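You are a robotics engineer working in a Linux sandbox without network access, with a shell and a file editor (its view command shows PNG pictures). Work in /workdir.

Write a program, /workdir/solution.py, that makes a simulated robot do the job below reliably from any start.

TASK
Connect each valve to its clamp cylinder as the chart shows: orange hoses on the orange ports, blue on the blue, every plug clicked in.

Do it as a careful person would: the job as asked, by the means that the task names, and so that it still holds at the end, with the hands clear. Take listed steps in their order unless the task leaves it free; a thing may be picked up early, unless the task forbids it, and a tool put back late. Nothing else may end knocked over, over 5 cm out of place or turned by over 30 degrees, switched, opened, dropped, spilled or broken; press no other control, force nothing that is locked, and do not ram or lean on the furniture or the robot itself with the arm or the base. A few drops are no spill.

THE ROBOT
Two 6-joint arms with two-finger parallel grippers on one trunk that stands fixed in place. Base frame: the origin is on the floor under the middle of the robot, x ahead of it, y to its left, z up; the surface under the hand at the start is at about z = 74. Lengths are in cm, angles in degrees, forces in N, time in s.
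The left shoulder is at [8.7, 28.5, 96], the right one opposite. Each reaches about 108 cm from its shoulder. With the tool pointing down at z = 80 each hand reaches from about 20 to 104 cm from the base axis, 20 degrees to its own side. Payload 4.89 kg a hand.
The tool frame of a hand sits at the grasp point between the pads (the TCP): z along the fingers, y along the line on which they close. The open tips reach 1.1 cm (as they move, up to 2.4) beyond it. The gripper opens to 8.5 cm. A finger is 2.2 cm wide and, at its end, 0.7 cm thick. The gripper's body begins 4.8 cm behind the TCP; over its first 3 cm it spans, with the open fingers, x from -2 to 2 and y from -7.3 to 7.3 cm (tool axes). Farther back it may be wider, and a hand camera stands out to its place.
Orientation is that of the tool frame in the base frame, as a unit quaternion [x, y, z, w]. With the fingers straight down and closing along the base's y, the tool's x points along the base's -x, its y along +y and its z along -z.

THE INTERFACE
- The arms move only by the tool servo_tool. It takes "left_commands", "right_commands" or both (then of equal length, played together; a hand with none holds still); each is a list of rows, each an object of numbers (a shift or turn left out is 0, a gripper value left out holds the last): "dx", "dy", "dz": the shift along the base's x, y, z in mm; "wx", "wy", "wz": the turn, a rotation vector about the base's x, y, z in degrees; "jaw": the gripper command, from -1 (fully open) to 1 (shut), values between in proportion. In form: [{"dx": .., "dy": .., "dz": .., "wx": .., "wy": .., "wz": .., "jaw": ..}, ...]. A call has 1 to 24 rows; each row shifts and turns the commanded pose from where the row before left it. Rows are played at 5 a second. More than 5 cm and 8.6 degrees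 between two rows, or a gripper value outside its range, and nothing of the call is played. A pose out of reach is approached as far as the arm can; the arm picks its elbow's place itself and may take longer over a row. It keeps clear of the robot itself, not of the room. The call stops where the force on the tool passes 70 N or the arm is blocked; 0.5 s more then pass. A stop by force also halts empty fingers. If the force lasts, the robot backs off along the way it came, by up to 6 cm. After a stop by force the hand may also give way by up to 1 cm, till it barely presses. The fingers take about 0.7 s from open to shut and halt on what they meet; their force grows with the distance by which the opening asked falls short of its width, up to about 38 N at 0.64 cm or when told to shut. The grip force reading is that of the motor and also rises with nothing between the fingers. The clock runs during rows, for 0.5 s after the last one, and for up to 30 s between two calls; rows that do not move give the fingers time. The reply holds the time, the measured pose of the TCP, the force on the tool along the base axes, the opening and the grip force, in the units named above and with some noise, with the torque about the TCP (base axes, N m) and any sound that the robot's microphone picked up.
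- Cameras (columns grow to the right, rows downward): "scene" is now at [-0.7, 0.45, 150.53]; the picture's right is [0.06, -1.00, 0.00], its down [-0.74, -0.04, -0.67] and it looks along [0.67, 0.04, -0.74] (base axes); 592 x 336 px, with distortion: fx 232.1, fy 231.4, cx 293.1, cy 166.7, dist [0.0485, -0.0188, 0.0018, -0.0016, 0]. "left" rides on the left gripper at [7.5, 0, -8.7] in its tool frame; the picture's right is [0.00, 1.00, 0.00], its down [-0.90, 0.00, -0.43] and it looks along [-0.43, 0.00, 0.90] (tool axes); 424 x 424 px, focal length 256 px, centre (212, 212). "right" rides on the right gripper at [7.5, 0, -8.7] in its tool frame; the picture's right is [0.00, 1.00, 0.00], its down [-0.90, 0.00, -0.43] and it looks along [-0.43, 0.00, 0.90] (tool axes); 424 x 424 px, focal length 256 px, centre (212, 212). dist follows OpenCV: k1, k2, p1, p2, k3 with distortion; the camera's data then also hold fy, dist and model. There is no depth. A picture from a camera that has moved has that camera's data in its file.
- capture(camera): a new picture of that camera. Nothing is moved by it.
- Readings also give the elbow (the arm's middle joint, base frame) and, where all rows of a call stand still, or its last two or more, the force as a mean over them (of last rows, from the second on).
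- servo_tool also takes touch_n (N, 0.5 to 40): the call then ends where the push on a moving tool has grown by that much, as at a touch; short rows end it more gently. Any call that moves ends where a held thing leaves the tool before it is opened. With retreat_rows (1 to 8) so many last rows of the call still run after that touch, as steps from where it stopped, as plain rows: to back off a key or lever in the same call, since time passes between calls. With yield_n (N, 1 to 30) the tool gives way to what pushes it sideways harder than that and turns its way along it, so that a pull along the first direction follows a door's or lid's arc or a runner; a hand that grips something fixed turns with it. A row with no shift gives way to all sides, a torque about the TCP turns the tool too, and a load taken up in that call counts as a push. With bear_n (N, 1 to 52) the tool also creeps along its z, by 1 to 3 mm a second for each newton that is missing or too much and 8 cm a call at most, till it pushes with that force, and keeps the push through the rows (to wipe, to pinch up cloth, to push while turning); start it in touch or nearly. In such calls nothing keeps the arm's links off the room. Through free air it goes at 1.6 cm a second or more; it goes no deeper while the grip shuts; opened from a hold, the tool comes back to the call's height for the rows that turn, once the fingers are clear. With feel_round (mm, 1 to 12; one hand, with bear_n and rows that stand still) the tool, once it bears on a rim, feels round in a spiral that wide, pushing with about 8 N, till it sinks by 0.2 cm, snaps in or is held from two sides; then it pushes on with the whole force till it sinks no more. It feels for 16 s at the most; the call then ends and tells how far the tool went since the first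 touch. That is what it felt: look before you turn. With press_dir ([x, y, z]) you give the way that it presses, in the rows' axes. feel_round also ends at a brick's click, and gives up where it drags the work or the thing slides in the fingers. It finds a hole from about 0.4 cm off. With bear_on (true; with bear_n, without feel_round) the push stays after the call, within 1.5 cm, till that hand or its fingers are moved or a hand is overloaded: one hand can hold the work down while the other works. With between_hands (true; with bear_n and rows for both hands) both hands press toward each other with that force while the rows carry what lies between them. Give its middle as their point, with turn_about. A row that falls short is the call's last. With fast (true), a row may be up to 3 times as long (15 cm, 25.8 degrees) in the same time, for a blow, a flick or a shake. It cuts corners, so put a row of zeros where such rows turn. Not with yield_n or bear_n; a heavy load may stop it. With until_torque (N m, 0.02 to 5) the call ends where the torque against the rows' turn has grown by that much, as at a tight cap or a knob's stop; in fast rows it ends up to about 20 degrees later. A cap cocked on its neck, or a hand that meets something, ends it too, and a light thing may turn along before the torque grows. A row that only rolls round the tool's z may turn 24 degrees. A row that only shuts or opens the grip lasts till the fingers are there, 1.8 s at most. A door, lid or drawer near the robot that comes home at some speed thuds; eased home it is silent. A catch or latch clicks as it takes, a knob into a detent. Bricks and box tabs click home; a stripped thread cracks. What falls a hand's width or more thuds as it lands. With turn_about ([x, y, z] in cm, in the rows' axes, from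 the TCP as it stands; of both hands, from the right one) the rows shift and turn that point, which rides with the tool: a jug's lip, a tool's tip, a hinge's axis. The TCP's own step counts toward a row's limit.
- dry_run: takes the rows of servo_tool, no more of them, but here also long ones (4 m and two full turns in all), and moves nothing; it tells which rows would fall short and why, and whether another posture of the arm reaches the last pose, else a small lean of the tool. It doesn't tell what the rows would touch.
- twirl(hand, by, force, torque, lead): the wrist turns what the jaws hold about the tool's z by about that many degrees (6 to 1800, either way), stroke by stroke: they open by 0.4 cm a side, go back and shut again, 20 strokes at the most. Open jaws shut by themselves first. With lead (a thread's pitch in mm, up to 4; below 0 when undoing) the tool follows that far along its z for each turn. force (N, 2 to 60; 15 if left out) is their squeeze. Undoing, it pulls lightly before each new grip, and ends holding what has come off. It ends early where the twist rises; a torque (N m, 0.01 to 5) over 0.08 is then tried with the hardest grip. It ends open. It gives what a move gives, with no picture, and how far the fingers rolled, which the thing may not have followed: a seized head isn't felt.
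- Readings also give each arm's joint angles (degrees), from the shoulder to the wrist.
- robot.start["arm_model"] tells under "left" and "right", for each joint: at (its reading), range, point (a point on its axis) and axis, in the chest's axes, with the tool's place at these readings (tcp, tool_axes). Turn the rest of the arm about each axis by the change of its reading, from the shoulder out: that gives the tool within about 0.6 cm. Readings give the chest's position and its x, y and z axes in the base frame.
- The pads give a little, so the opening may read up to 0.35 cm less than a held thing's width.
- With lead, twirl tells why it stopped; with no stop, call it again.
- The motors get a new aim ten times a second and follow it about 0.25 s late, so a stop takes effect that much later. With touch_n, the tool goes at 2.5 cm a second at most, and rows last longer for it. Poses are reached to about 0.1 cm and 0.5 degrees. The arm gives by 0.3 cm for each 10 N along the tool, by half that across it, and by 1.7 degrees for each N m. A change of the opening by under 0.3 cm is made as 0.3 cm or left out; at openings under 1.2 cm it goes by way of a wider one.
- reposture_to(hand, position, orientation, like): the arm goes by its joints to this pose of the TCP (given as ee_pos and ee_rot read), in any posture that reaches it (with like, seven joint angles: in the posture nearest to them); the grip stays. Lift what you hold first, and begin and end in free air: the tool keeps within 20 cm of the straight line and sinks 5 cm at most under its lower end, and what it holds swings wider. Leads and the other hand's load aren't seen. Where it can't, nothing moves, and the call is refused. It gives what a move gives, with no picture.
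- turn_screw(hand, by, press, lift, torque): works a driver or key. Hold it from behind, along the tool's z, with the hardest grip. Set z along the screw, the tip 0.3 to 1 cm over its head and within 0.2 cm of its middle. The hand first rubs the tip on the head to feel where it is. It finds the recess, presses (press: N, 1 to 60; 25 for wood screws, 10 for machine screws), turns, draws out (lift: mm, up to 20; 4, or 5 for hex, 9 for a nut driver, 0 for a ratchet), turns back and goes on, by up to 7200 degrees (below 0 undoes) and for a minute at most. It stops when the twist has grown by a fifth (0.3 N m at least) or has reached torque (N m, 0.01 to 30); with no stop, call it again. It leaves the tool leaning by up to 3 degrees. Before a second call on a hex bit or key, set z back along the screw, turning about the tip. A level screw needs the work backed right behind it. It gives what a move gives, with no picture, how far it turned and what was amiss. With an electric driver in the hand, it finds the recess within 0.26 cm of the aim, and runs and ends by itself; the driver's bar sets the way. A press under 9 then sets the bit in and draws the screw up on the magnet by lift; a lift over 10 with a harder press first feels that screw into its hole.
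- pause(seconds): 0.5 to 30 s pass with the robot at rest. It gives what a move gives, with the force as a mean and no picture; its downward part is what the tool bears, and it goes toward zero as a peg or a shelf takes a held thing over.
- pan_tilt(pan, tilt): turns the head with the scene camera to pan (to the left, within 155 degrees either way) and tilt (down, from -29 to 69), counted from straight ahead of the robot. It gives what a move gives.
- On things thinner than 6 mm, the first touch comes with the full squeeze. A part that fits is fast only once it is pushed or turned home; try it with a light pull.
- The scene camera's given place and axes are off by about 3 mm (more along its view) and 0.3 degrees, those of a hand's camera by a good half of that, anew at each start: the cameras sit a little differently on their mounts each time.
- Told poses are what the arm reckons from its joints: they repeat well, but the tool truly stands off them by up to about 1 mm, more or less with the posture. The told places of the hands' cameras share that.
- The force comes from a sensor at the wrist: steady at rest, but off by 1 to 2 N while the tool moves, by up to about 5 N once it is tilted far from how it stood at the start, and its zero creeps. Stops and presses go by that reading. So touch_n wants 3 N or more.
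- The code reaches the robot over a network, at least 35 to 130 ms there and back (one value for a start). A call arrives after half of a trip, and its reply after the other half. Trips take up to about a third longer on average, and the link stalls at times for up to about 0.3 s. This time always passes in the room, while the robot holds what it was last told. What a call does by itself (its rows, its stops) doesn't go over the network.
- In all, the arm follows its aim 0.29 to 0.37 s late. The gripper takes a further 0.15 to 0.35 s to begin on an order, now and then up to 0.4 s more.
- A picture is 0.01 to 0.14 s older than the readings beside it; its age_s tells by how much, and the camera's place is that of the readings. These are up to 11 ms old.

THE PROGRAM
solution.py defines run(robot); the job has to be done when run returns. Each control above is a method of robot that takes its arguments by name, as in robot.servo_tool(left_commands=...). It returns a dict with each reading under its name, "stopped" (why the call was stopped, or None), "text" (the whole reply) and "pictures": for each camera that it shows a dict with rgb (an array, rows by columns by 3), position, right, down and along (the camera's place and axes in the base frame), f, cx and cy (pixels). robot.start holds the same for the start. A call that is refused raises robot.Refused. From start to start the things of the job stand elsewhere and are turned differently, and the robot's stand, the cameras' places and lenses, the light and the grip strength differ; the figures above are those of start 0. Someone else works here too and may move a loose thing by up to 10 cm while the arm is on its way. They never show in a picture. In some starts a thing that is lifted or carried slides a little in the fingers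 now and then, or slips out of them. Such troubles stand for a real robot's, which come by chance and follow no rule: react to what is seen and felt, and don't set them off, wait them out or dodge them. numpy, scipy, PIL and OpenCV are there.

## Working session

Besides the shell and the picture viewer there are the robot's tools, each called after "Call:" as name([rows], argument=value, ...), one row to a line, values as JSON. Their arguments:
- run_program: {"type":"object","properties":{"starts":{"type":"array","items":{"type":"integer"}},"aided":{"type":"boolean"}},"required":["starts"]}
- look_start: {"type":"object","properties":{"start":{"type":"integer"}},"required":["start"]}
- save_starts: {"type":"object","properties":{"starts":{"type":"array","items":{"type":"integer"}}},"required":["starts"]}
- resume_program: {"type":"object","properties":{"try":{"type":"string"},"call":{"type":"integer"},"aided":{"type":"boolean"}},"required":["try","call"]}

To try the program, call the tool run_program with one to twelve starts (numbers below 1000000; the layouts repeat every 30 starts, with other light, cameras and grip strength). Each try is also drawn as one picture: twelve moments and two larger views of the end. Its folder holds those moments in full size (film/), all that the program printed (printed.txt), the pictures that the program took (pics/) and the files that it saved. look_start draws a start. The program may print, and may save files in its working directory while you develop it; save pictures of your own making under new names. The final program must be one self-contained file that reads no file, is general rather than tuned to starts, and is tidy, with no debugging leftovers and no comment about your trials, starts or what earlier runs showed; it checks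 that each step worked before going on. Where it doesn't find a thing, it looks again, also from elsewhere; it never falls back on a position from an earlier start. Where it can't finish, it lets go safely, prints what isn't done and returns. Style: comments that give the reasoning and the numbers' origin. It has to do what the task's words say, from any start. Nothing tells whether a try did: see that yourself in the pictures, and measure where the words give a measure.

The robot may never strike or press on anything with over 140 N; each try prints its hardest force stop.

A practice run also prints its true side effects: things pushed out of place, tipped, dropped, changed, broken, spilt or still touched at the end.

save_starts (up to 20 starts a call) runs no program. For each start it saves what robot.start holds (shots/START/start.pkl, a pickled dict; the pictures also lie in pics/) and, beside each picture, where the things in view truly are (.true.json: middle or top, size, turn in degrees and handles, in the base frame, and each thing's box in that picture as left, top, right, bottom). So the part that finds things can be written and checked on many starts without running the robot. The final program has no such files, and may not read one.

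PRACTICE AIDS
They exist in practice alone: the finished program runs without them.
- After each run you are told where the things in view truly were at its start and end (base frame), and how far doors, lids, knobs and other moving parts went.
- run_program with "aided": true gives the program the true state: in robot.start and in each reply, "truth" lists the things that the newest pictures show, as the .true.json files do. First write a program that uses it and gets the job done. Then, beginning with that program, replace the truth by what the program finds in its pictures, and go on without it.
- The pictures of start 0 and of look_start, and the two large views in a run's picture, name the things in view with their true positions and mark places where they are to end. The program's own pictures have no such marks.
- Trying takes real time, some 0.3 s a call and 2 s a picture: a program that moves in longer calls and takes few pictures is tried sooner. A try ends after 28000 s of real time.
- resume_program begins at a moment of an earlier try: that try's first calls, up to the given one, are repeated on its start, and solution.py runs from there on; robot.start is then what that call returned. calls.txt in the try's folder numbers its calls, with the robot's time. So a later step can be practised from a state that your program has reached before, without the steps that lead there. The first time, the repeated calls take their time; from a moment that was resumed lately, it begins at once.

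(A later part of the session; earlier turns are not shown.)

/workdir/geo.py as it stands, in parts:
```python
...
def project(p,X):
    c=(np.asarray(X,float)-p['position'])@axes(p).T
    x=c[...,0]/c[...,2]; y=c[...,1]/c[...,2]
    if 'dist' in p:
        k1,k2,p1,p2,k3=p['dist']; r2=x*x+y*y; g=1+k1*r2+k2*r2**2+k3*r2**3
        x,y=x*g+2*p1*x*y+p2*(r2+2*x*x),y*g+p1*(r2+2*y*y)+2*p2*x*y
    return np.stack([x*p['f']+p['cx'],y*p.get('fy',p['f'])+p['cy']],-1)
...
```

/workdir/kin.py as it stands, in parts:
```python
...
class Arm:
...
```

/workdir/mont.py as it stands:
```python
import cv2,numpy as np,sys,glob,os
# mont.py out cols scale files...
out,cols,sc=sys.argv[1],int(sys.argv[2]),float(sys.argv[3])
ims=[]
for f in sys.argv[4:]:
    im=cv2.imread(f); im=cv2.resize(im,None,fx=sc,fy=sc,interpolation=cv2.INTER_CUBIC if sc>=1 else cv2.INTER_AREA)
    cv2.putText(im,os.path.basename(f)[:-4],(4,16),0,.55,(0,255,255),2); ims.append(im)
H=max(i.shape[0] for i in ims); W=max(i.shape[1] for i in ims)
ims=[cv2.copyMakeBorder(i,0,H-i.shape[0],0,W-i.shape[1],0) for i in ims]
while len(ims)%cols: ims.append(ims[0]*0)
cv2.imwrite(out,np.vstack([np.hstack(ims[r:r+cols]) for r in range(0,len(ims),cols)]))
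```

View /workdir/start0/pics/000_scene.png

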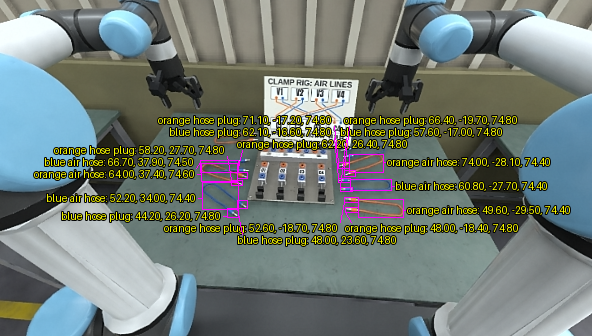

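```bash
cd /workdir && ls runs runs/*/pics | head -150; ls v; cat e5.py; cat e6.py; cat e7.py
```

```text
runs:
003_start0
004_start0
005_start0
006_start0
007_start0
008_start0
009_start0
010_start0
011_start0
012_start1
012_start2
012_start3
012_start4

runs/003_start0/pics:
000_left.json
000_left.png
000_right.json
000_right.png
000_scene.json
000_scene.png
002_right.json
002_right.png

runs/004_start0/pics:
000_left.json
000_left.png
000_right.json
000_right.png
000_scene.json
000_scene.png
002_right.json
002_right.png
005_right.json
005_right.png
007_right.json
007_right.png
009_right.json
009_right.png
011_right.json
011_right.png
014_right.json
014_right.png
016_right.json
016_right.png
019_right.json
019_right.png
022_right.json
022_right.png
024_right.json
024_right.png

runs/005_start0/pics:
000_left.json
000_left.png
000_right.json
000_right.png
000_scene.json
000_scene.png
002_right.json
002_right.png
004_right.json
004_right.png
007_right.json
007_right.png
009_right.json
009_right.png
011_right.json
011_right.png
012_scene.json
012_scene.png
014_right.json
014_right.png
015_scene.json
015_scene.png
017_right.json
017_right.png
019_right.json
019_right.png
020_scene.json
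020_scene.png
022_right.json
022_right.png
027_right.json
027_right.png
033_right.json
033_right.png
039_right.json
039_right.png

runs/006_start0/pics:
054_right.json
054_right.png
062_right.json
062_right.png
064_right.json
064_right.png
067_right.json
067_right.png
069_right.json
069_right.png
070_scene.json
070_scene.png
072_right.json
072_right.png
075_right.json
075_right.png

runs/007_start0/pics:
074_right.json
074_right.png
076_right.json
076_right.png
078_right.json
078_right.png
081_right.json
081_right.png
083_right.json
083_right.png
085_right.json
085_right.png
087_scene.json
087_scene.png
089_scene.json
089_scene.png
090_right.json
090_right.png
094_right.json
094_right.png
097_right.json
097_right.png
100_right.json
100_right.png
101_scene.json
101_scene.png
103_right.json
103_right.png

runs/008_start0/pics:
096_right.json
096_right.png
100_right.json
100_right.png

runs/009_start0/pics:
075_right.json
075_right.png
078_right.json
078_right.png
a.png
b.png
g0.png
g1.png
g2.png
def run(robot):
    b=Bot(robot); h='right'
    tip_t,a_t=hold()
    P=np.array([65.78,-7.08,79.0])
    az=150; u=np.array([np.cos(np.radians(az)),np.sin(np.radians(az)),0]); v=np.cross(UP,u)
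    def trial(du,dv,tu,tv):
        q,Q=upright(tip_t,a_t,P+du*u+dv*v,az)
        T=Rot.from_rotvec(tu*v+tv*u,degrees=True).as_matrix(); Q=T@Q; tip=P+du*u+dv*v; q=tip-Q@tip_t
        b.play(h,b.rows(h,q+[0,0,.5],Q))
        b.play(h,[dict(dz=-2)]*10,touch_n=12)
        p,R=b.pose(h)
        print('TRIAL',du,dv,tu,tv,'tip',((p+R@tip_t-P)@np.array([u,v,UP]).T).round(2),'F',b.last['right_wrist_force'],b.last.get('heard'),b.last['time_s'])
        b.cmd[h]=(p,R)
        b.play(h,b.rows(h,p+[0,0,1.8],R,step=1))
    for a in [(0,0,0,0),(.15,0,0,0),(-.15,0,0,0),(0,.15,0,0),(0,-.15,0,0),(.25,0,0,0),(-.25,0,0,0),(0,.25,0,0),(0,-.25,0,0),(0,.4,0,0),(0,-.4,0,0),(0,0,0,6),(0,0,0,12),(0,0,6,0),(0,0,-6,0),(0,0,-12,0),(.4,0,0,0),(-.4,0,0,0),(.7,0,0,0),(0,0,0,0)]:
        trial(*a)
    b.snap(h)
    q,Q=upright(tip_t,a_t,P+.3*u+.25*v,az)
    push(b,h,q,Q)
    b.snap(h)
def run(robot):
    b=Bot(robot); h='right'
    tip_t,a_t=hold2()
    q,Q=b.pose(h)
    for f in (30,40):
        b.play(h,[{}]*8,bear_n=f,press_dir=[0,0,-1]); b.rep(h,'bear%d'%f); print(b.last['right_torque'])
        if b.last.get('heard'): break
    else:
        q,Q=b.pose(h); t=Q@tip_t
        rows=[dict(wx=1.5)]*2+[dict(wx=-1.5)]*4+[dict(wx=1.5)]*2+[dict(wy=1.5)]*2+[dict(wy=-1.5)]*4+[dict(wy=1.5)]*2
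        b.play(h,rows,bear_n=30,press_dir=[0,0,-1],turn_about=list(t)); b.rep(h,'wiggle')
    b.snap(h)
    for f in (10,20,30,40):
        b.play(h,[dict(dz=3)]*8,touch_n=f); b.rep(h,'pull%d'%f)
        if not b.last['stopped']: break
        b.cmd[h]=b.pose(h)
    b.snap(h)
def run(robot):
    b=Bot(robot); h='right'
    tip_t,a_t=hold()
    def show(tag):
        b.snap('scene'); 
        p,R=b.pose(h); print(tag,'A centre',(p+R@(tip_t-2.5*a_t)).round(1),'axis',(R@a_t).round(2))
        for t in b.log[-1]['truth']:
            if 'orange' in t['name'] and t['centre'][2]>77: print('     ',{k:v for k,v in t.items() if k not in('size','box','name')})
    q,Q=b.pose(h)
    b.move(h,q+[0,0,20],Q); show('level')
    b.move(h,[45,-8,108],Q); show('level2'); b.r.pause(seconds=1); show('again')
    q,Q=upright(tip_t,a_t,[45,-4,104],270)
    for az in (120,190,270):
        q,Q=upright(tip_t,a_t,[48,-4,100],az)
        b.move(h,q,Q); show('upright%d'%az)
    b.r.pause(seconds=1); show('again')
    for ang in (25,50,75,-25,-50):
        T=Rot.from_rotvec([0,ang,0],degrees=True).as_matrix(); tip=np.array([48,-4,100.])
        b.move(h,tip-T@Q@tip_t,T@Q); show('roll%d'%ang)
    for ang in (25,50):
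        T=Rot.from_rotvec([-ang,0,0],degrees=True).as_matrix(); tip=np.array([48,-4,100.])
        b.move(h,tip-T@Q@tip_t,T@Q); show('pitch%d'%ang)
```

```bash
cd /workdir && python3 - <<'E'
import cv2,numpy as np,glob
for k in range(3):
    ims=[]
    for s in range(k*10,k*10+10):
        f=sorted(glob.glob(f'shots/{s}/pics/*scene.png'))[0]
        im=cv2.imread(f)[60:260,140:460]; im=cv2.resize(im,None,fx=1.5,fy=1.5,interpolation=cv2.INTER_CUBIC); cv2.putText(im,str(s),(4,16),0,.55,(0,255,255),2); ims.append(im)
    while len(ims)%4: ims.append(ims[0]*0)
    cv2.imwrite(f'v/s{k}.png',np.vstack([np.hstack(ims[r:r+4]) for r in range(0,len(ims),4)]))
E
ls shots/0 shots/0/pics
```

```text
shots/0:
pics
start.pkl

shots/0/pics:
000_left.json
000_left.png
000_left.true.json
000_right.json
000_right.png
000_right.true.json
000_scene.json
000_scene.png
000_scene.true.json
```

View /workdir/v/s0.png

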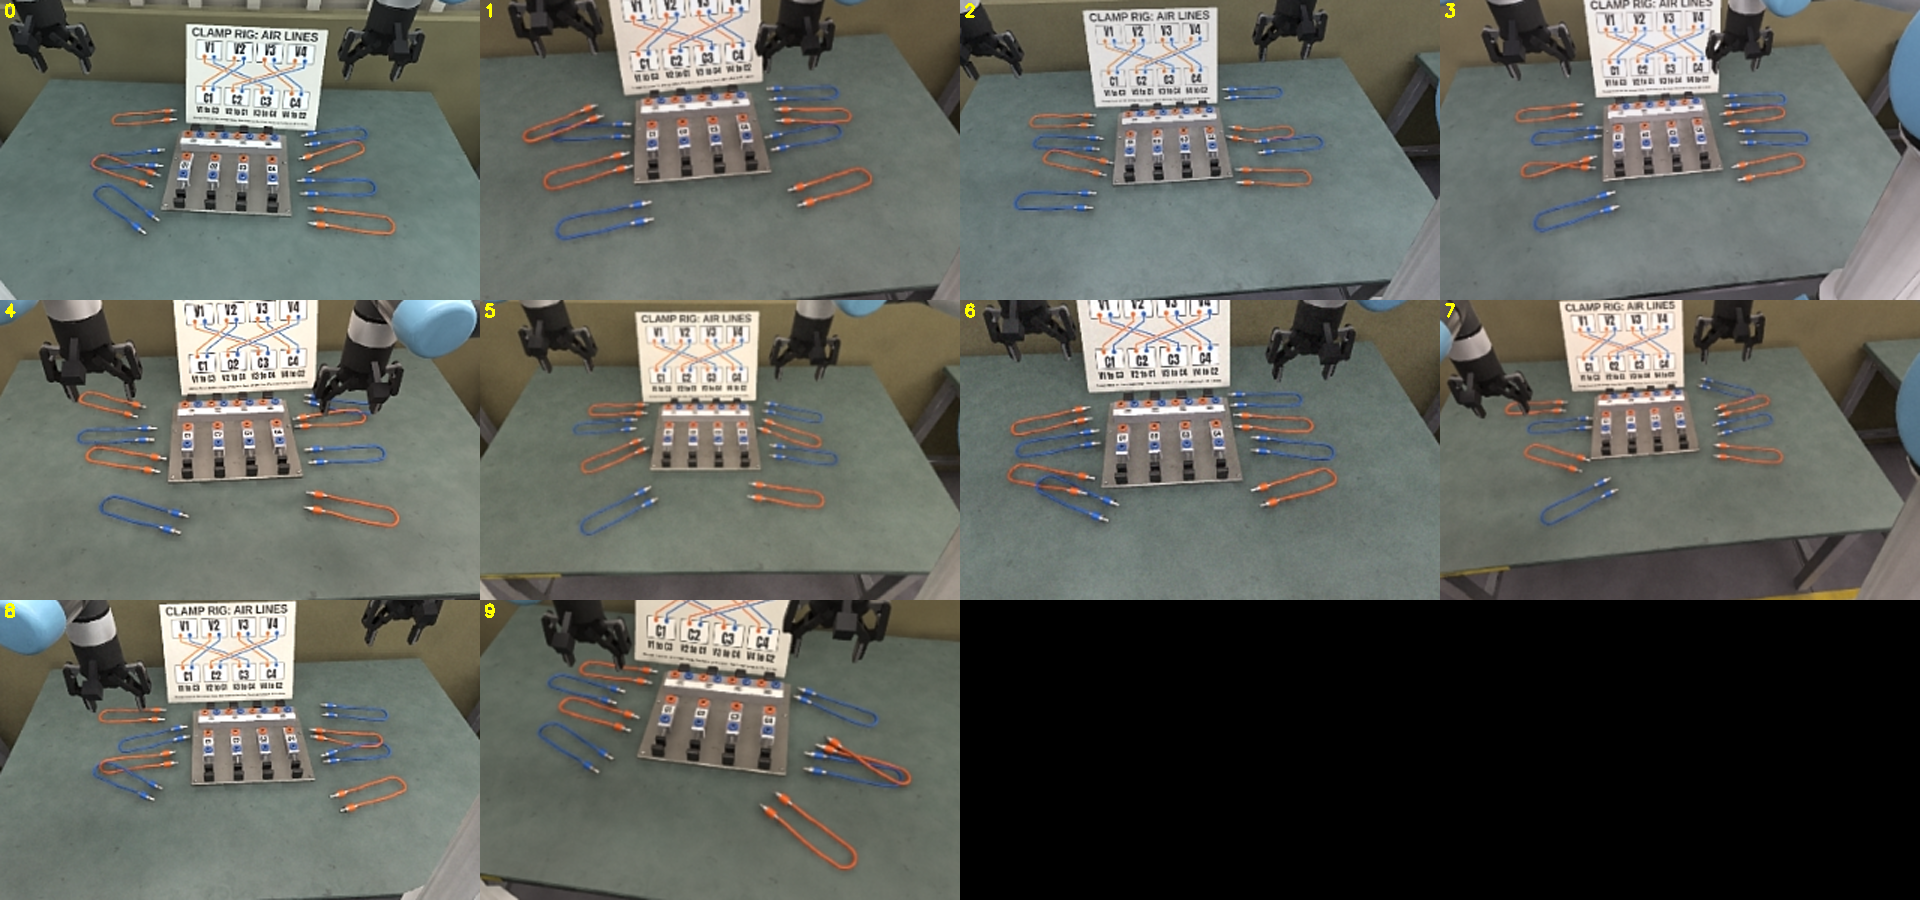

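```bash
cd /workdir && ls runs/009_start0/pics runs/010_start0/pics runs/011_start0/pics; python3 mont.py v/a.png 4 1 runs/004_start0/pics/00[2579]_right.png runs/004_start0/pics/01*_right.png runs/004_start0/pics/02*_right.png runs/005_start0/pics/03*_right.png
```

```text
runs/009_start0/pics:
075_right.json
075_right.png
078_right.json
078_right.png
081_right.json
081_right.png
083_right.json
083_right.png
085_right.json
085_right.png
088_scene.json
088_scene.png
090_scene.json
090_scene.png
091_right.json
091_right.png
095_right.json
095_right.png
100_right.json
100_right.png
101_scene.json
101_scene.png
103_right.json
103_right.png

runs/010_start0/pics:
100_right.json
100_right.png
103_right.json
103_right.png

runs/011_start0/pics:
013_scene.json
013_scene.png
015_scene.json
015_scene.png
017_scene.json
017_scene.png
019_scene.json
019_scene.png
021_scene.json
021_scene.png
023_scene.json
023_scene.png
025_scene.json
025_scene.png
027_scene.json
027_scene.png
029_scene.json
029_scene.png
031_scene.json
031_scene.png
033_scene.json
033_scene.png
035_scene.json
035_scene.png
037_scene.json
037_scene.png
039_scene.json
039_scene.png
```

View /workdir/v/a.png

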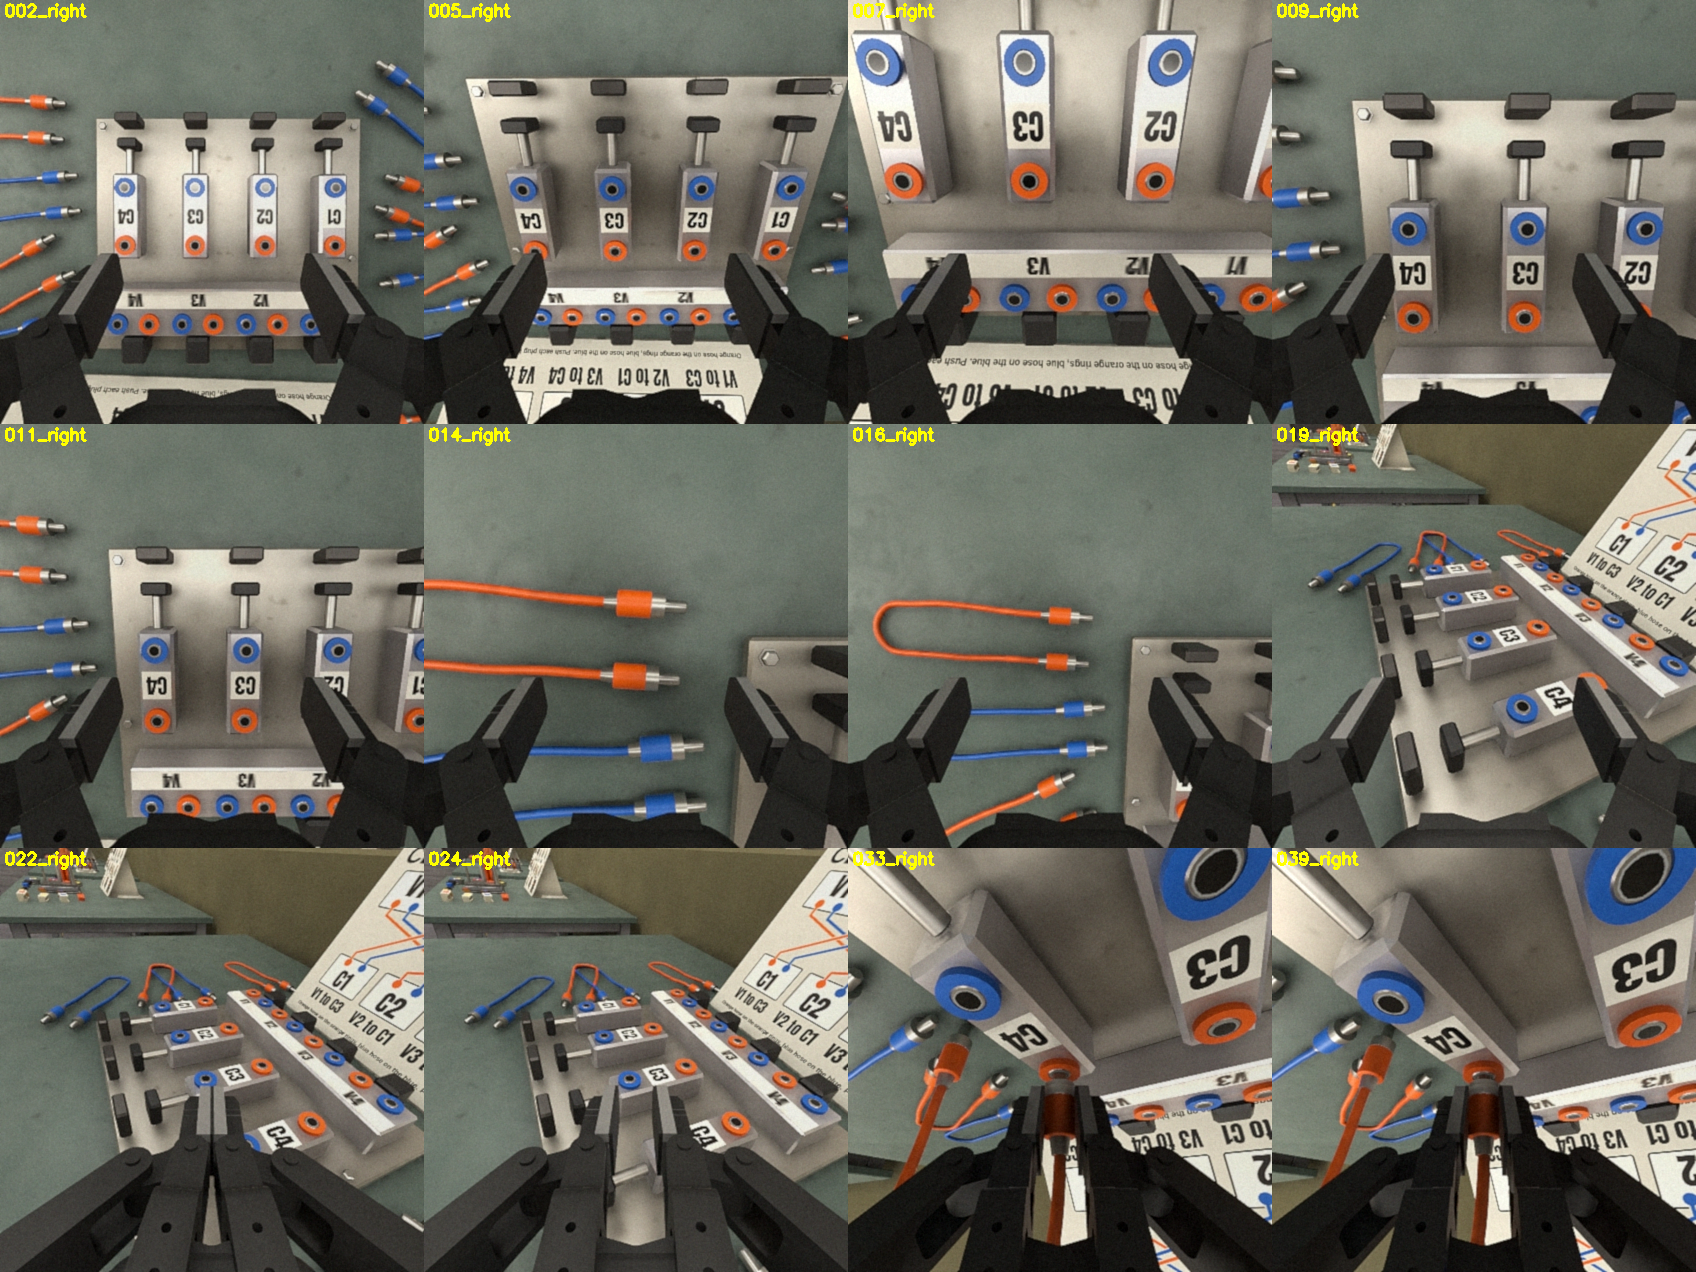

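```bash
cd /workdir && python3 - <<'E'
import pickle,numpy as np,json
from kin import *
np.set_printoptions(precision=2,suppress=True,linewidth=160)
s=pickle.load(open('shots/0/start.pkl','rb'))
print(s.keys())
for h in('left','right'):
    a=Arm(s,h); print(h); print(np.c_[a.at,a.range,a.point,a.axis]); print(a.tcp)
for k in range(30):
    s=pickle.load(open(f'shots/{k}/start.pkl','rb'))
    t=json.load(open(f'shots/{k}/pics/000_scene.true.json'))
    t=t if isinstance(t,list) else t.get('things',t)
    z=[x['centre'][2] for x in t if 'plug' in x['name']]
    P=np.array([x['centre'] for x in t if 'plug' in x['name']])
    print(k,np.array(s['chest position']),np.array(s['chest axes'])[0],'L',np.array(s['left_ee_pos']),'R',np.array(s['right_ee_pos']),len(z),np.median(z),max(z),P.min(0)[:2],P.max(0)[:2])
E
cat k1.py | head -60
```

```text
dict_keys(['stopped', 'text', 'time_s', 'left_ee_pos', 'left_ee_rot', 'left_wrist_force', 'left_torque', 'left_finger_gap', 'left_grip_force', 'left_joint angles', 'left_elbow', 'right_ee_pos', 'right_ee_rot', 'right_wrist_force', 'right_torque', 'right_finger_gap', 'right_grip_force', 'right_joint angles', 'right_elbow', 'chest position', 'chest axes', 'head pan, tilt', 'pictures', 'arm_model'])
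left
[[ -11.19 -170.    170.      6.     41.99   95.98    0.      0.     -1.  ]
 [   6.79  -95.    112.      8.68   28.45   95.98   -0.19    0.98    0.  ]
 [  90.02    2.    164.     11.07   42.28  138.18   -0.19    0.98    0.  ]
 [  96.78  -66.    273.     49.25   49.83  133.53    0.19   -0.98    0.  ]
 [  90.   -170.    170.     51.71   37.37  133.53    0.98    0.19   -0.  ]
 [ -11.18 -175.    175.     61.52   39.31  123.53    0.      0.      1.  ]]
[ 61.51  39.31 109.32]
right
[[   4.24 -170.    170.      6.    -42.01   95.98    0.      0.      1.  ]
 [  11.79  -95.    112.      4.98  -28.25   95.98   -0.07    1.      0.  ]
 [  83.97    2.    164.     14.61  -40.67  137.58   -0.07    1.      0.  ]
 [  95.75  -66.    273.     53.51  -37.78  133.64    0.07   -1.      0.  ]
 [  90.   -170.    170.     52.57  -25.12  133.64   -1.     -0.07    0.  ]
 [   4.24 -175.    175.     62.54  -24.38  123.64   -0.      0.     -1.  ]]
[ 62.53 -24.38 109.43]
0 [-0.   -0.01 95.98] [1. 0. 0.] L [ 61.5   39.31 109.36] R [ 62.54 -24.37 109.47] 10 74.8 74.8 [ 44.2 -19.7] [71.1 27.7]
1 [-0.02 -0.   96.  ] [1. 0. 0.] L [ 63.21  19.18 107.68] R [ 61.5  -23.63 102.05] 10 74.8 74.8 [ 44.4 -29.7] [76.9 15.7]
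2 [-0.    0.01 96.  ] [1. 0. 0.] L [ 65.91  37.74 105.32] R [ 63.52 -26.52 108.2 ] 10 74.8 74.8 [ 48.4 -28.3] [74.9 23.9]
3 [ 0.01 -0.   96.  ] [1. 0. 0.] L [ 53.12  17.94 109.73] R [ 61.55 -23.81 101.19] 10 74.8 75.0 [ 41.1 -32. ] [72.2 16.2]
4 [ 0.02  0.   96.  ] [1. 0. 0.] L [ 52.93  18.53 108.63] R [ 53.7  -25.64 102.54] 10 74.8 74.9 [ 46.2 -26.5] [81.8 16.5]
5 [ 0.01  0.   96.  ] [1. 0. 0.] L [ 63.43  31.2  108.33] R [ 62.99 -22.05 106.57] 10 74.8 74.8 [ 48.4 -23.3] [81.6 22.6]
6 [ 0.02 -0.   96.  ] [1. 0. 0.] L [ 64.1   23.3  106.16] R [ 57.27 -25.5  104.35] 10 74.8 74.8 [ 46.9 -23.7] [77.6 22.4]
7 [-0.01  0.01 96.  ] [1. 0. 0.] L [ 57.85  30.6  101.7 ] R [ 62.23 -19.78 109.48] 10 74.8 74.8 [ 51.9 -28.4] [84.6 21.3]
8 [-0.01  0.01 96.  ] [1. 0. 0.] L [ 52.8   18.85 105.55] R [ 67.04 -39.6  109.5 ] 10 74.8 75.0 [ 45.5 -33.4] [74.1 18.6]
9 [-0.01 -0.   96.01] [1. 0. 0.] L [57.18 31.87 99.71] R [ 55.39  -8.57 108.03] 10 74.8 75.0 [ 45.3 -17.5] [67.8 36.3]
10 [-0.    0.01 96.  ] [1. 0. 0.] L [ 57.17  22.56 109.67] R [ 62.87 -22.45 107.97] 10 74.8 75.0 [ 43.8 -31.7] [71.6 22.5]
11 [ 0.01 -0.02 96.  ] [1. 0. 0.] L [ 57.43  30.08 101.72] R [ 54.3  -13.89 102.28] 10 74.8 74.9 [ 42.7 -16.8] [76.  25.2]
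12 [-0.01 -0.   96.  ] [1. 0. 0.] L [ 53.91  15.44 101.86] R [ 63.38 -32.07 102.92] 10 74.8 75.0 [ 36.2 -37.2] [74.4 11.7]
13 [-0.    0.02 96.01] [1. 0. 0.] L [ 53.24  31.32 108.3 ] R [ 62.3  -28.81 102.92] 10 74.8 74.8 [ 49.4 -27.4] [81.3 23.6]
14 [-0.01  0.01 96.  ] [1. 0. 0.] L [ 57.55  28.77 110.16] R [ 55.36  -8.77 100.9 ] 10 74.8 74.8 [ 50.  -15.1] [71.4 32.5]
15 [ 0.    0.   95.98] [1. 0. 0.] L [ 52.58  19.55 108.33] R [ 54.13 -26.14 105.23] 10 74.8 74.9 [ 36.5 -31.5] [72.4 20.6]
16 [-0.    0.   96.01] [1. 0. 0.] L [ 58.93  25.82 107.1 ] R [ 54.29 -13.82 108.26] 10 74.8 75.0 [ 55.5 -29. ] [86.5 22.6]
17 [-0.01  0.   96.02] [1. 0. 0.] L [ 55.43  27.98 110.57] R [ 62.35 -26.39 109.22] 10 74.8 74.8 [ 45.2 -26.2] [76.1 23.1]
18 [ 0.01 -0.   95.97] [1. 0. 0.] L [ 62.8   34.32 104.95] R [ 66.26 -23.   103.6 ] 10 74.8 74.8 [ 47.4 -28.5] [81.8 22. ]
19 [-0.    0.01 96.01] [1. 0. 0.] L [ 55.11  23.92 108.16] R [ 54.97 -10.99 109.67] 10 74.8 74.8 [ 52.  -23.6] [81.6 33.2]
20 [ 0.01 -0.   96.02] [1. 0. 0.] L [ 59.4   33.73 110.13] R [ 55.17 -10.03 102.31] 10 74.8 74.9 [ 43.2 -19. ] [67.9 31. ]
21 [ 0.01 -0.01 95.98] [1. 0. 0.] L [ 57.93  25.79 107.81] R [ 52.68 -19.13 100.99] 10 74.8 74.8 [ 47.5 -24.6] [75.7 24. ]
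22 [ 0.01 -0.01 96.  ] [1. 0. 0.] L [ 63.49  26.46 106.39] R [ 71.64 -28.14 100.46] 10 74.8 74.9 [ 44.1 -25.6] [76.7 23.8]
23 [ 0.01  0.02 96.01] [1. 0. 0.] L [ 53.74  15.94 109.84] R [ 69.5  -35.99 103.02] 10 74.8 74.8 [ 48.2 -28.6] [82.4 18. ]
24 [ 0.01  0.01 96.01] [1. 0. 0.] L [ 54.25  33.08 110.52] R [ 68.62 -22.94 100.39] 10 74.8 74.8 [ 41.4 -22.9] [75.2 27.5]
25 [ 0.02  0.01 96.  ] [1. 0. 0.] L [ 65.01  29.36 106.11] R [ 62.17 -21.99 106.29] 10 74.8 75.0 [ 49.8 -28.8] [73.  21.7]
26 [-0.01 -0.02 95.99] [1. 0. 0.] L [ 51.99  20.87 106.38] R [ 54.19 -14.44 103.26] 10 74.8 74.8 [ 44.7 -26.2] [69.6 22.7]
27 [-0. -0. 96.] [1. 0. 0.] L [ 62.4   35.35 108.71] R [ 55.32  -8.98 108.81] 10 74.8 74.8 [ 36.8 -17.7] [71.5 31.2]
28 [ 0.   -0.   95.99] [1. 0. 0.] L [ 60.91  24.54 107.51] R [ 61.92 -19.67 103.33] 10 74.8 74.9 [ 42.3 -22.8] [65.5 22.7]
29 [ 0.    0.01 96.  ] [1. 0. 0.] L [ 67.98  43.58 103.23] R [ 53.51 -16.64 104.84] 10 74.8 75.2 [ 49.3 -22.9] [81.9 30.6]
from kin import *; from base import *
s=pickle.load(open('shots/0/start.pkl','rb')); L=pickle.load(open('runs/009_start0/log.pkl','rb'))
a=Arm(s,'right')
for l in L[::3]:
    q=np.array(l['right_joint angles'])[Arm.USED]; x,X,P,A=a.fk(q); print((x-l['right_ee_pos']).round(2),(Rot.from_matrix(X)*Rot.from_quat(l['right_ee_rot']).inv()).as_rotvec(degrees=True).round(2))
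print(a.fk(np.array([-4.0, 53.8, 129.3, 239.7, 24.3, 144.3]))[2].round(1))
print(a.ik(np.array([60,0,85.]),DOWN,a.at))
```

```bash
cd /workdir && python3 mont.py v/a.png 4 1 runs/012_start1/pics/0*_left.png runs/009_start0/pics/0[789]*_right.png; cat runs/012_start1/calls.txt | cut -c1-150 | tail -30
```

```text
1 1.8 s servo_tool
2 5.2 s servo_tool
3 5.3 s capture
4 8.5 s servo_tool
5 8.6 s capture
6 10.0 s servo_tool
7 10.2 s capture
8 13.3 s servo_tool
9 16.5 s servo_tool
10 16.6 s capture
```

View /workdir/v/a.png

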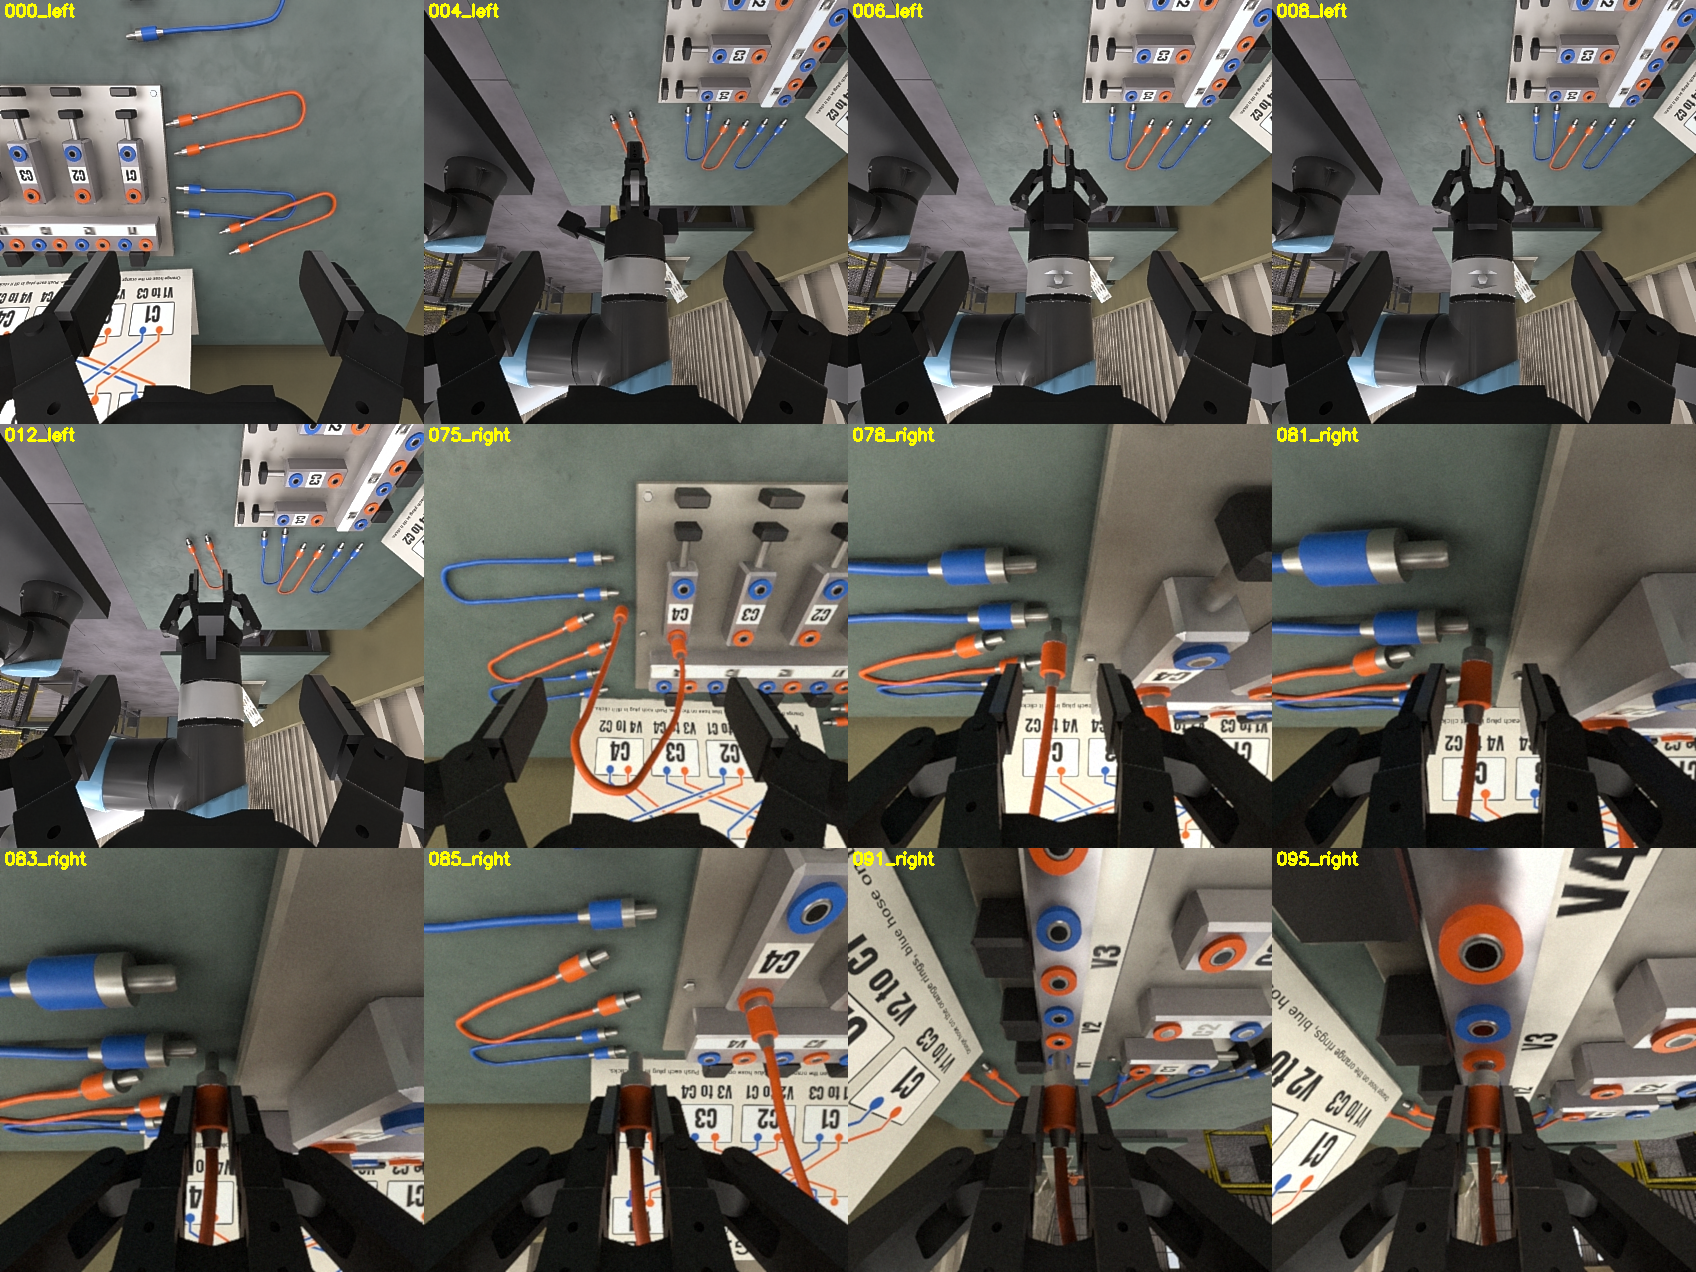

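```bash
mkdir -p /workdir/src && cd /workdir && cat > t1.py <<'E'
import pickle,numpy as np,cv2
from geo import *
VY=[12.9,9.3,5.5,1.9,-1.9,-5.5,-9.3,-12.9]
P=[(0,y,i%2) for i,y in enumerate(VY)]+[(x,y,c) for y in (12,4,-4,-12) for c,x in enumerate((-9.07,-15.67))]
P=np.array(P)
def find(p):
    rgb=p['rgb'].astype(np.float32); s=(rgb[...,0]-rgb[...,2])/(rgb.sum(2)+60)
    res=.25; xs=np.arange(30,115,res); ys=np.arange(-50,50,res)
    X=np.stack(np.broadcast_arrays(xs[:,None],ys[None,:],79.),-1); uv=project(p,X).astype(np.float32)
    m=cv2.remap(s,uv[...,0],uv[...,1],cv2.INTER_LINEAR)
    m=cv2.GaussianBlur(m,(0,0),.6/res)-cv2.GaussianBlur(m,(0,0),1.8/res); m=np.clip(m,-.05,.05)
    best=[]
    for yaw in np.arange(-30,30.1,1):
        c,sn=np.cos(np.radians(yaw)),np.sin(np.radians(yaw)); acc=0
        for x,y,col in P:
            dx,dy=(c*x-sn*y)/res,(sn*x+c*y)/res
            acc=acc+(1-2*col)*np.roll(m,(-int(round(dx)),-int(round(dy))),(0,1))
        i,j=np.unravel_index(acc.argmax(),acc.shape); best.append((acc[i,j]/16/.05,xs[i],ys[j],yaw))
    return max(best)
R=[]
for k in range(30):
    s=pickle.load(open(f'shots/{k}/start.pkl','rb')); r=find(s['pictures']['scene']); print(k,np.round(r,2)); R.append(r[1:])
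np.save('rigs.npy',R)
E
time python3 t1.py
```

```text
0 [ 1.   74.5   5.25  5.  ]
1 [ 1.  80.  -4.5  5. ]
2 [ 1.   80.5   0.75  5.  ]
3 [ 1.   75.   -5.75 -5.  ]
4 [ 1.   84.75 -4.25  5.  ]
5 [ 1.  84.5  1.   4. ]
6 [ 1.   80.25  0.75  5.  ]
7 [ 1.   90.5  -0.75 -4.  ]
8 [ 1.   80.25 -8.75  5.  ]
9 [ 1.   80.25 10.75  5.  ]
10 [ 1.   74.75 -4.    5.  ]
11 [ 1.   79.5   6.25  5.  ]
12 [ 1.   75.   -8.75  5.  ]
13 [ 1.   85.25 -0.75 -5.  ]
14 [ 1.   80.25  5.75  4.  ]
15 [ 1.  74.5 -4.   5. ]
16 [ 1.   89.5  -0.25 -4.  ]
17 [ 1.   80.75 -0.75 -5.  ]
18 [ 1.  85.   0.5  4. ]
19 [ 1.   85.    6.25  5.  ]
20 [ 1.   79.25  5.5   4.  ]
21 [ 1.   79.75  1.    5.  ]
22 [ 1.   79.75  1.5   5.  ]
23 [ 1.  84.5 -3.5  5. ]
24 [ 1. 80.  6.  5.]
25 [ 1.   79.25  0.25  5.  ]
26 [ 1.  74.5  1.   5. ]
27 [ 1.   75.5  11.25  5.  ]
28 [ 1.  75.5 -0.5 -4. ]
29 [ 1.   84.5   5.75  6.  ]
real	0m10.027s
user	0m9.552s
sys	0m0.363s
```

```bash
cd /workdir && sed -i 's/m=np.clip(m,-.05,.05)/m=.05*np.tanh(m\/.15)/' t1.py && python3 t1.py
```

```text
0 [ 0.74 74.75  4.5   0.  ]
1 [ 0.69 80.   -5.25  0.  ]
2 [ 0.63 80.75  0.25  0.  ]
3 [ 0.63 75.   -4.75  0.  ]
4 [ 0.71 85.   -5.    0.  ]
5 [ 0.58 84.75  0.5   0.  ]
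6 [ 0.73 80.25  0.    0.  ]
7 [ 0.59 90.5  -0.25  0.  ]
8 [ 0.7 80.5 -9.5  0. ]
9 [ 0.73 80.25 10.25  0.  ]
10 [ 0.64 75.   -4.75  0.  ]
11 [ 0.72 79.75  5.5   0.  ]
12 [ 0.74 75.   -9.75  0.  ]
13 [ 0.73 85.25  0.    0.  ]
14 [ 0.69 80.5   5.75  0.  ]
15 [ 0.62 74.5  -4.75  0.  ]
16 [ 0.65 89.5   0.5   1.  ]
17 [ 0.74 81.    0.    0.  ]
18 [ 0.55 85.    0.    0.  ]
19 [ 0.66 85.25  5.5   0.  ]
20 [ 0.72 79.5   5.   -1.  ]
21 [ 0.7  79.75  0.    0.  ]
22 [ 0.71 80.    1.    0.  ]
23 [ 0.65 84.5  -4.25  0.  ]
24 [ 0.71 80.    5.    0.  ]
25 [ 0.7 79.5 -0.5  0. ]
26 [ 0.69 74.75  0.25  0.  ]
27 [ 0.68 75.75 10.75  0.  ]
28 [ 0.69 75.5   0.    0.  ]
29 [ 0.69 84.5   5.    0.  ]
```

```bash
cd /workdir && python3 - <<'E'
import pickle,numpy as np,cv2
from scipy.spatial.transform import Rotation as Rot
from geo import *
np.set_printoptions(precision=2,suppress=True,linewidth=160)
ims=[]
for k in range(30):
    s=pickle.load(open(f'shots/{k}/start.pkl','rb'))
    out=[]
    for h in('left','right'):
        p=s['pictures'][h]; R=Rot.from_quat(s[h+'_ee_rot']).as_matrix()
        out+=[R.T@(np.array(p['position'])-s[h+'_ee_pos']),R.T@p['along'],p['f'],p['cx'],p['cy'],'dist' in p,s[h+'_finger_gap']]
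        if k<12:
            im=cv2.resize(p['rgb'][235:295,75:135,::-1],None,fx=4,fy=4,interpolation=cv2.INTER_CUBIC)
            for sx in (1.1,-1.1):
              for y in (4.26,4.96):
                u=(project(p,np.array(s[h+'_ee_pos'])+R@[sx,-y,1.1])-[75,235])*4
                cv2.circle(im,tuple(int(x) for x in u),2,(0,0,255),-1)
            ims.append(im)
    if k<14: print(k,*out)
print(p.keys())
cv2.imwrite('v/a.png',np.vstack([np.hstack(ims[r:r+6]) for r in range(0,24,6)]))
E
```

```text
0 [ 7.54  0.02 -8.76] [-0.43 -0.    0.9 ] 255.5 212.0 212.0 False 8.52 [ 7.52  0.   -8.72] [-0.43 -0.    0.9 ] 255.5 212.0 212.0 False 8.52
1 [ 7.47 -0.06 -8.76] [-0.43  0.    0.9 ] 255.5 212.0 212.0 False 8.51 [ 7.5   0.03 -8.72] [-0.43  0.    0.9 ] 255.5 212.0 212.0 False 8.51
2 [ 7.55  0.06 -8.8 ] [-0.43 -0.    0.9 ] 255.5 212.0 212.0 False 8.53 [ 7.53 -0.01 -8.73] [-0.43 -0.    0.9 ] 255.5 212.0 212.0 False 8.53
3 [ 7.45  0.05 -8.79] [-0.43 -0.    0.9 ] 255.5 212.0 212.0 False 8.53 [ 7.52 -0.03 -8.74] [-0.43 -0.    0.9 ] 255.5 212.0 212.0 False 8.53
4 [ 7.51  0.04 -8.77] [-0.43  0.    0.9 ] 255.5 212.0 212.0 False 8.53 [ 7.49  0.01 -8.73] [-0.43 -0.    0.9 ] 255.5 212.0 212.0 False 8.53
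5 [ 7.51  0.06 -8.8 ] [-0.43  0.    0.9 ] 255.5 212.0 212.0 False 8.52 [ 7.48  0.   -8.75] [-0.43  0.    0.9 ] 255.5 212.0 212.0 False 8.52
6 [ 7.55  0.05 -8.76] [-0.43 -0.    0.9 ] 255.5 212.0 212.0 False 8.53 [ 7.52  0.02 -8.76] [-0.43 -0.    0.9 ] 255.5 212.0 212.0 False 8.53
7 [ 7.54 -0.02 -8.81] [-0.43 -0.    0.9 ] 255.5 212.0 212.0 False 8.52 [ 7.54 -0.01 -8.75] [-0.43 -0.    0.9 ] 255.5 212.0 212.0 False 8.52
8 [ 7.59  0.04 -8.75] [-0.43  0.    0.9 ] 255.5 212.0 212.0 False 8.53 [ 7.52 -0.01 -8.74] [-0.43  0.    0.9 ] 255.5 212.0 212.0 False 8.53
9 [ 7.41 -0.01 -8.77] [-0.43  0.    0.9 ] 255.5 212.0 212.0 False 8.53 [ 7.53 -0.   -8.72] [-0.43  0.    0.9 ] 255.5 212.0 212.0 False 8.53
10 [ 7.52 -0.06 -8.78] [-0.43  0.    0.9 ] 255.5 212.0 212.0 False 8.52 [ 7.49 -0.   -8.72] [-0.43  0.    0.9 ] 255.5 212.0 212.0 False 8.52
11 [ 7.48 -0.06 -8.78] [-0.43  0.    0.9 ] 255.5 212.0 212.0 False 8.51 [ 7.5   0.   -8.74] [-0.43  0.    0.9 ] 255.5 212.0 212.0 False 8.51
12 [ 7.58  0.01 -8.79] [-0.43 -0.    0.9 ] 255.5 212.0 212.0 False 8.53 [ 7.55  0.   -8.74] [-0.43  0.    0.9 ] 255.5 212.0 212.0 False 8.53
13 [ 7.5   0.03 -8.81] [-0.43 -0.    0.9 ] 255.5 212.0 212.0 False 8.51 [ 7.51  0.01 -8.73] [-0.43 -0.    0.9 ] 255.5 212.0 212.0 False 8.51
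dict_keys(['position', 'right', 'down', 'along', 'f', 'cx', 'cy', 'age_s', 'rgb'])
```

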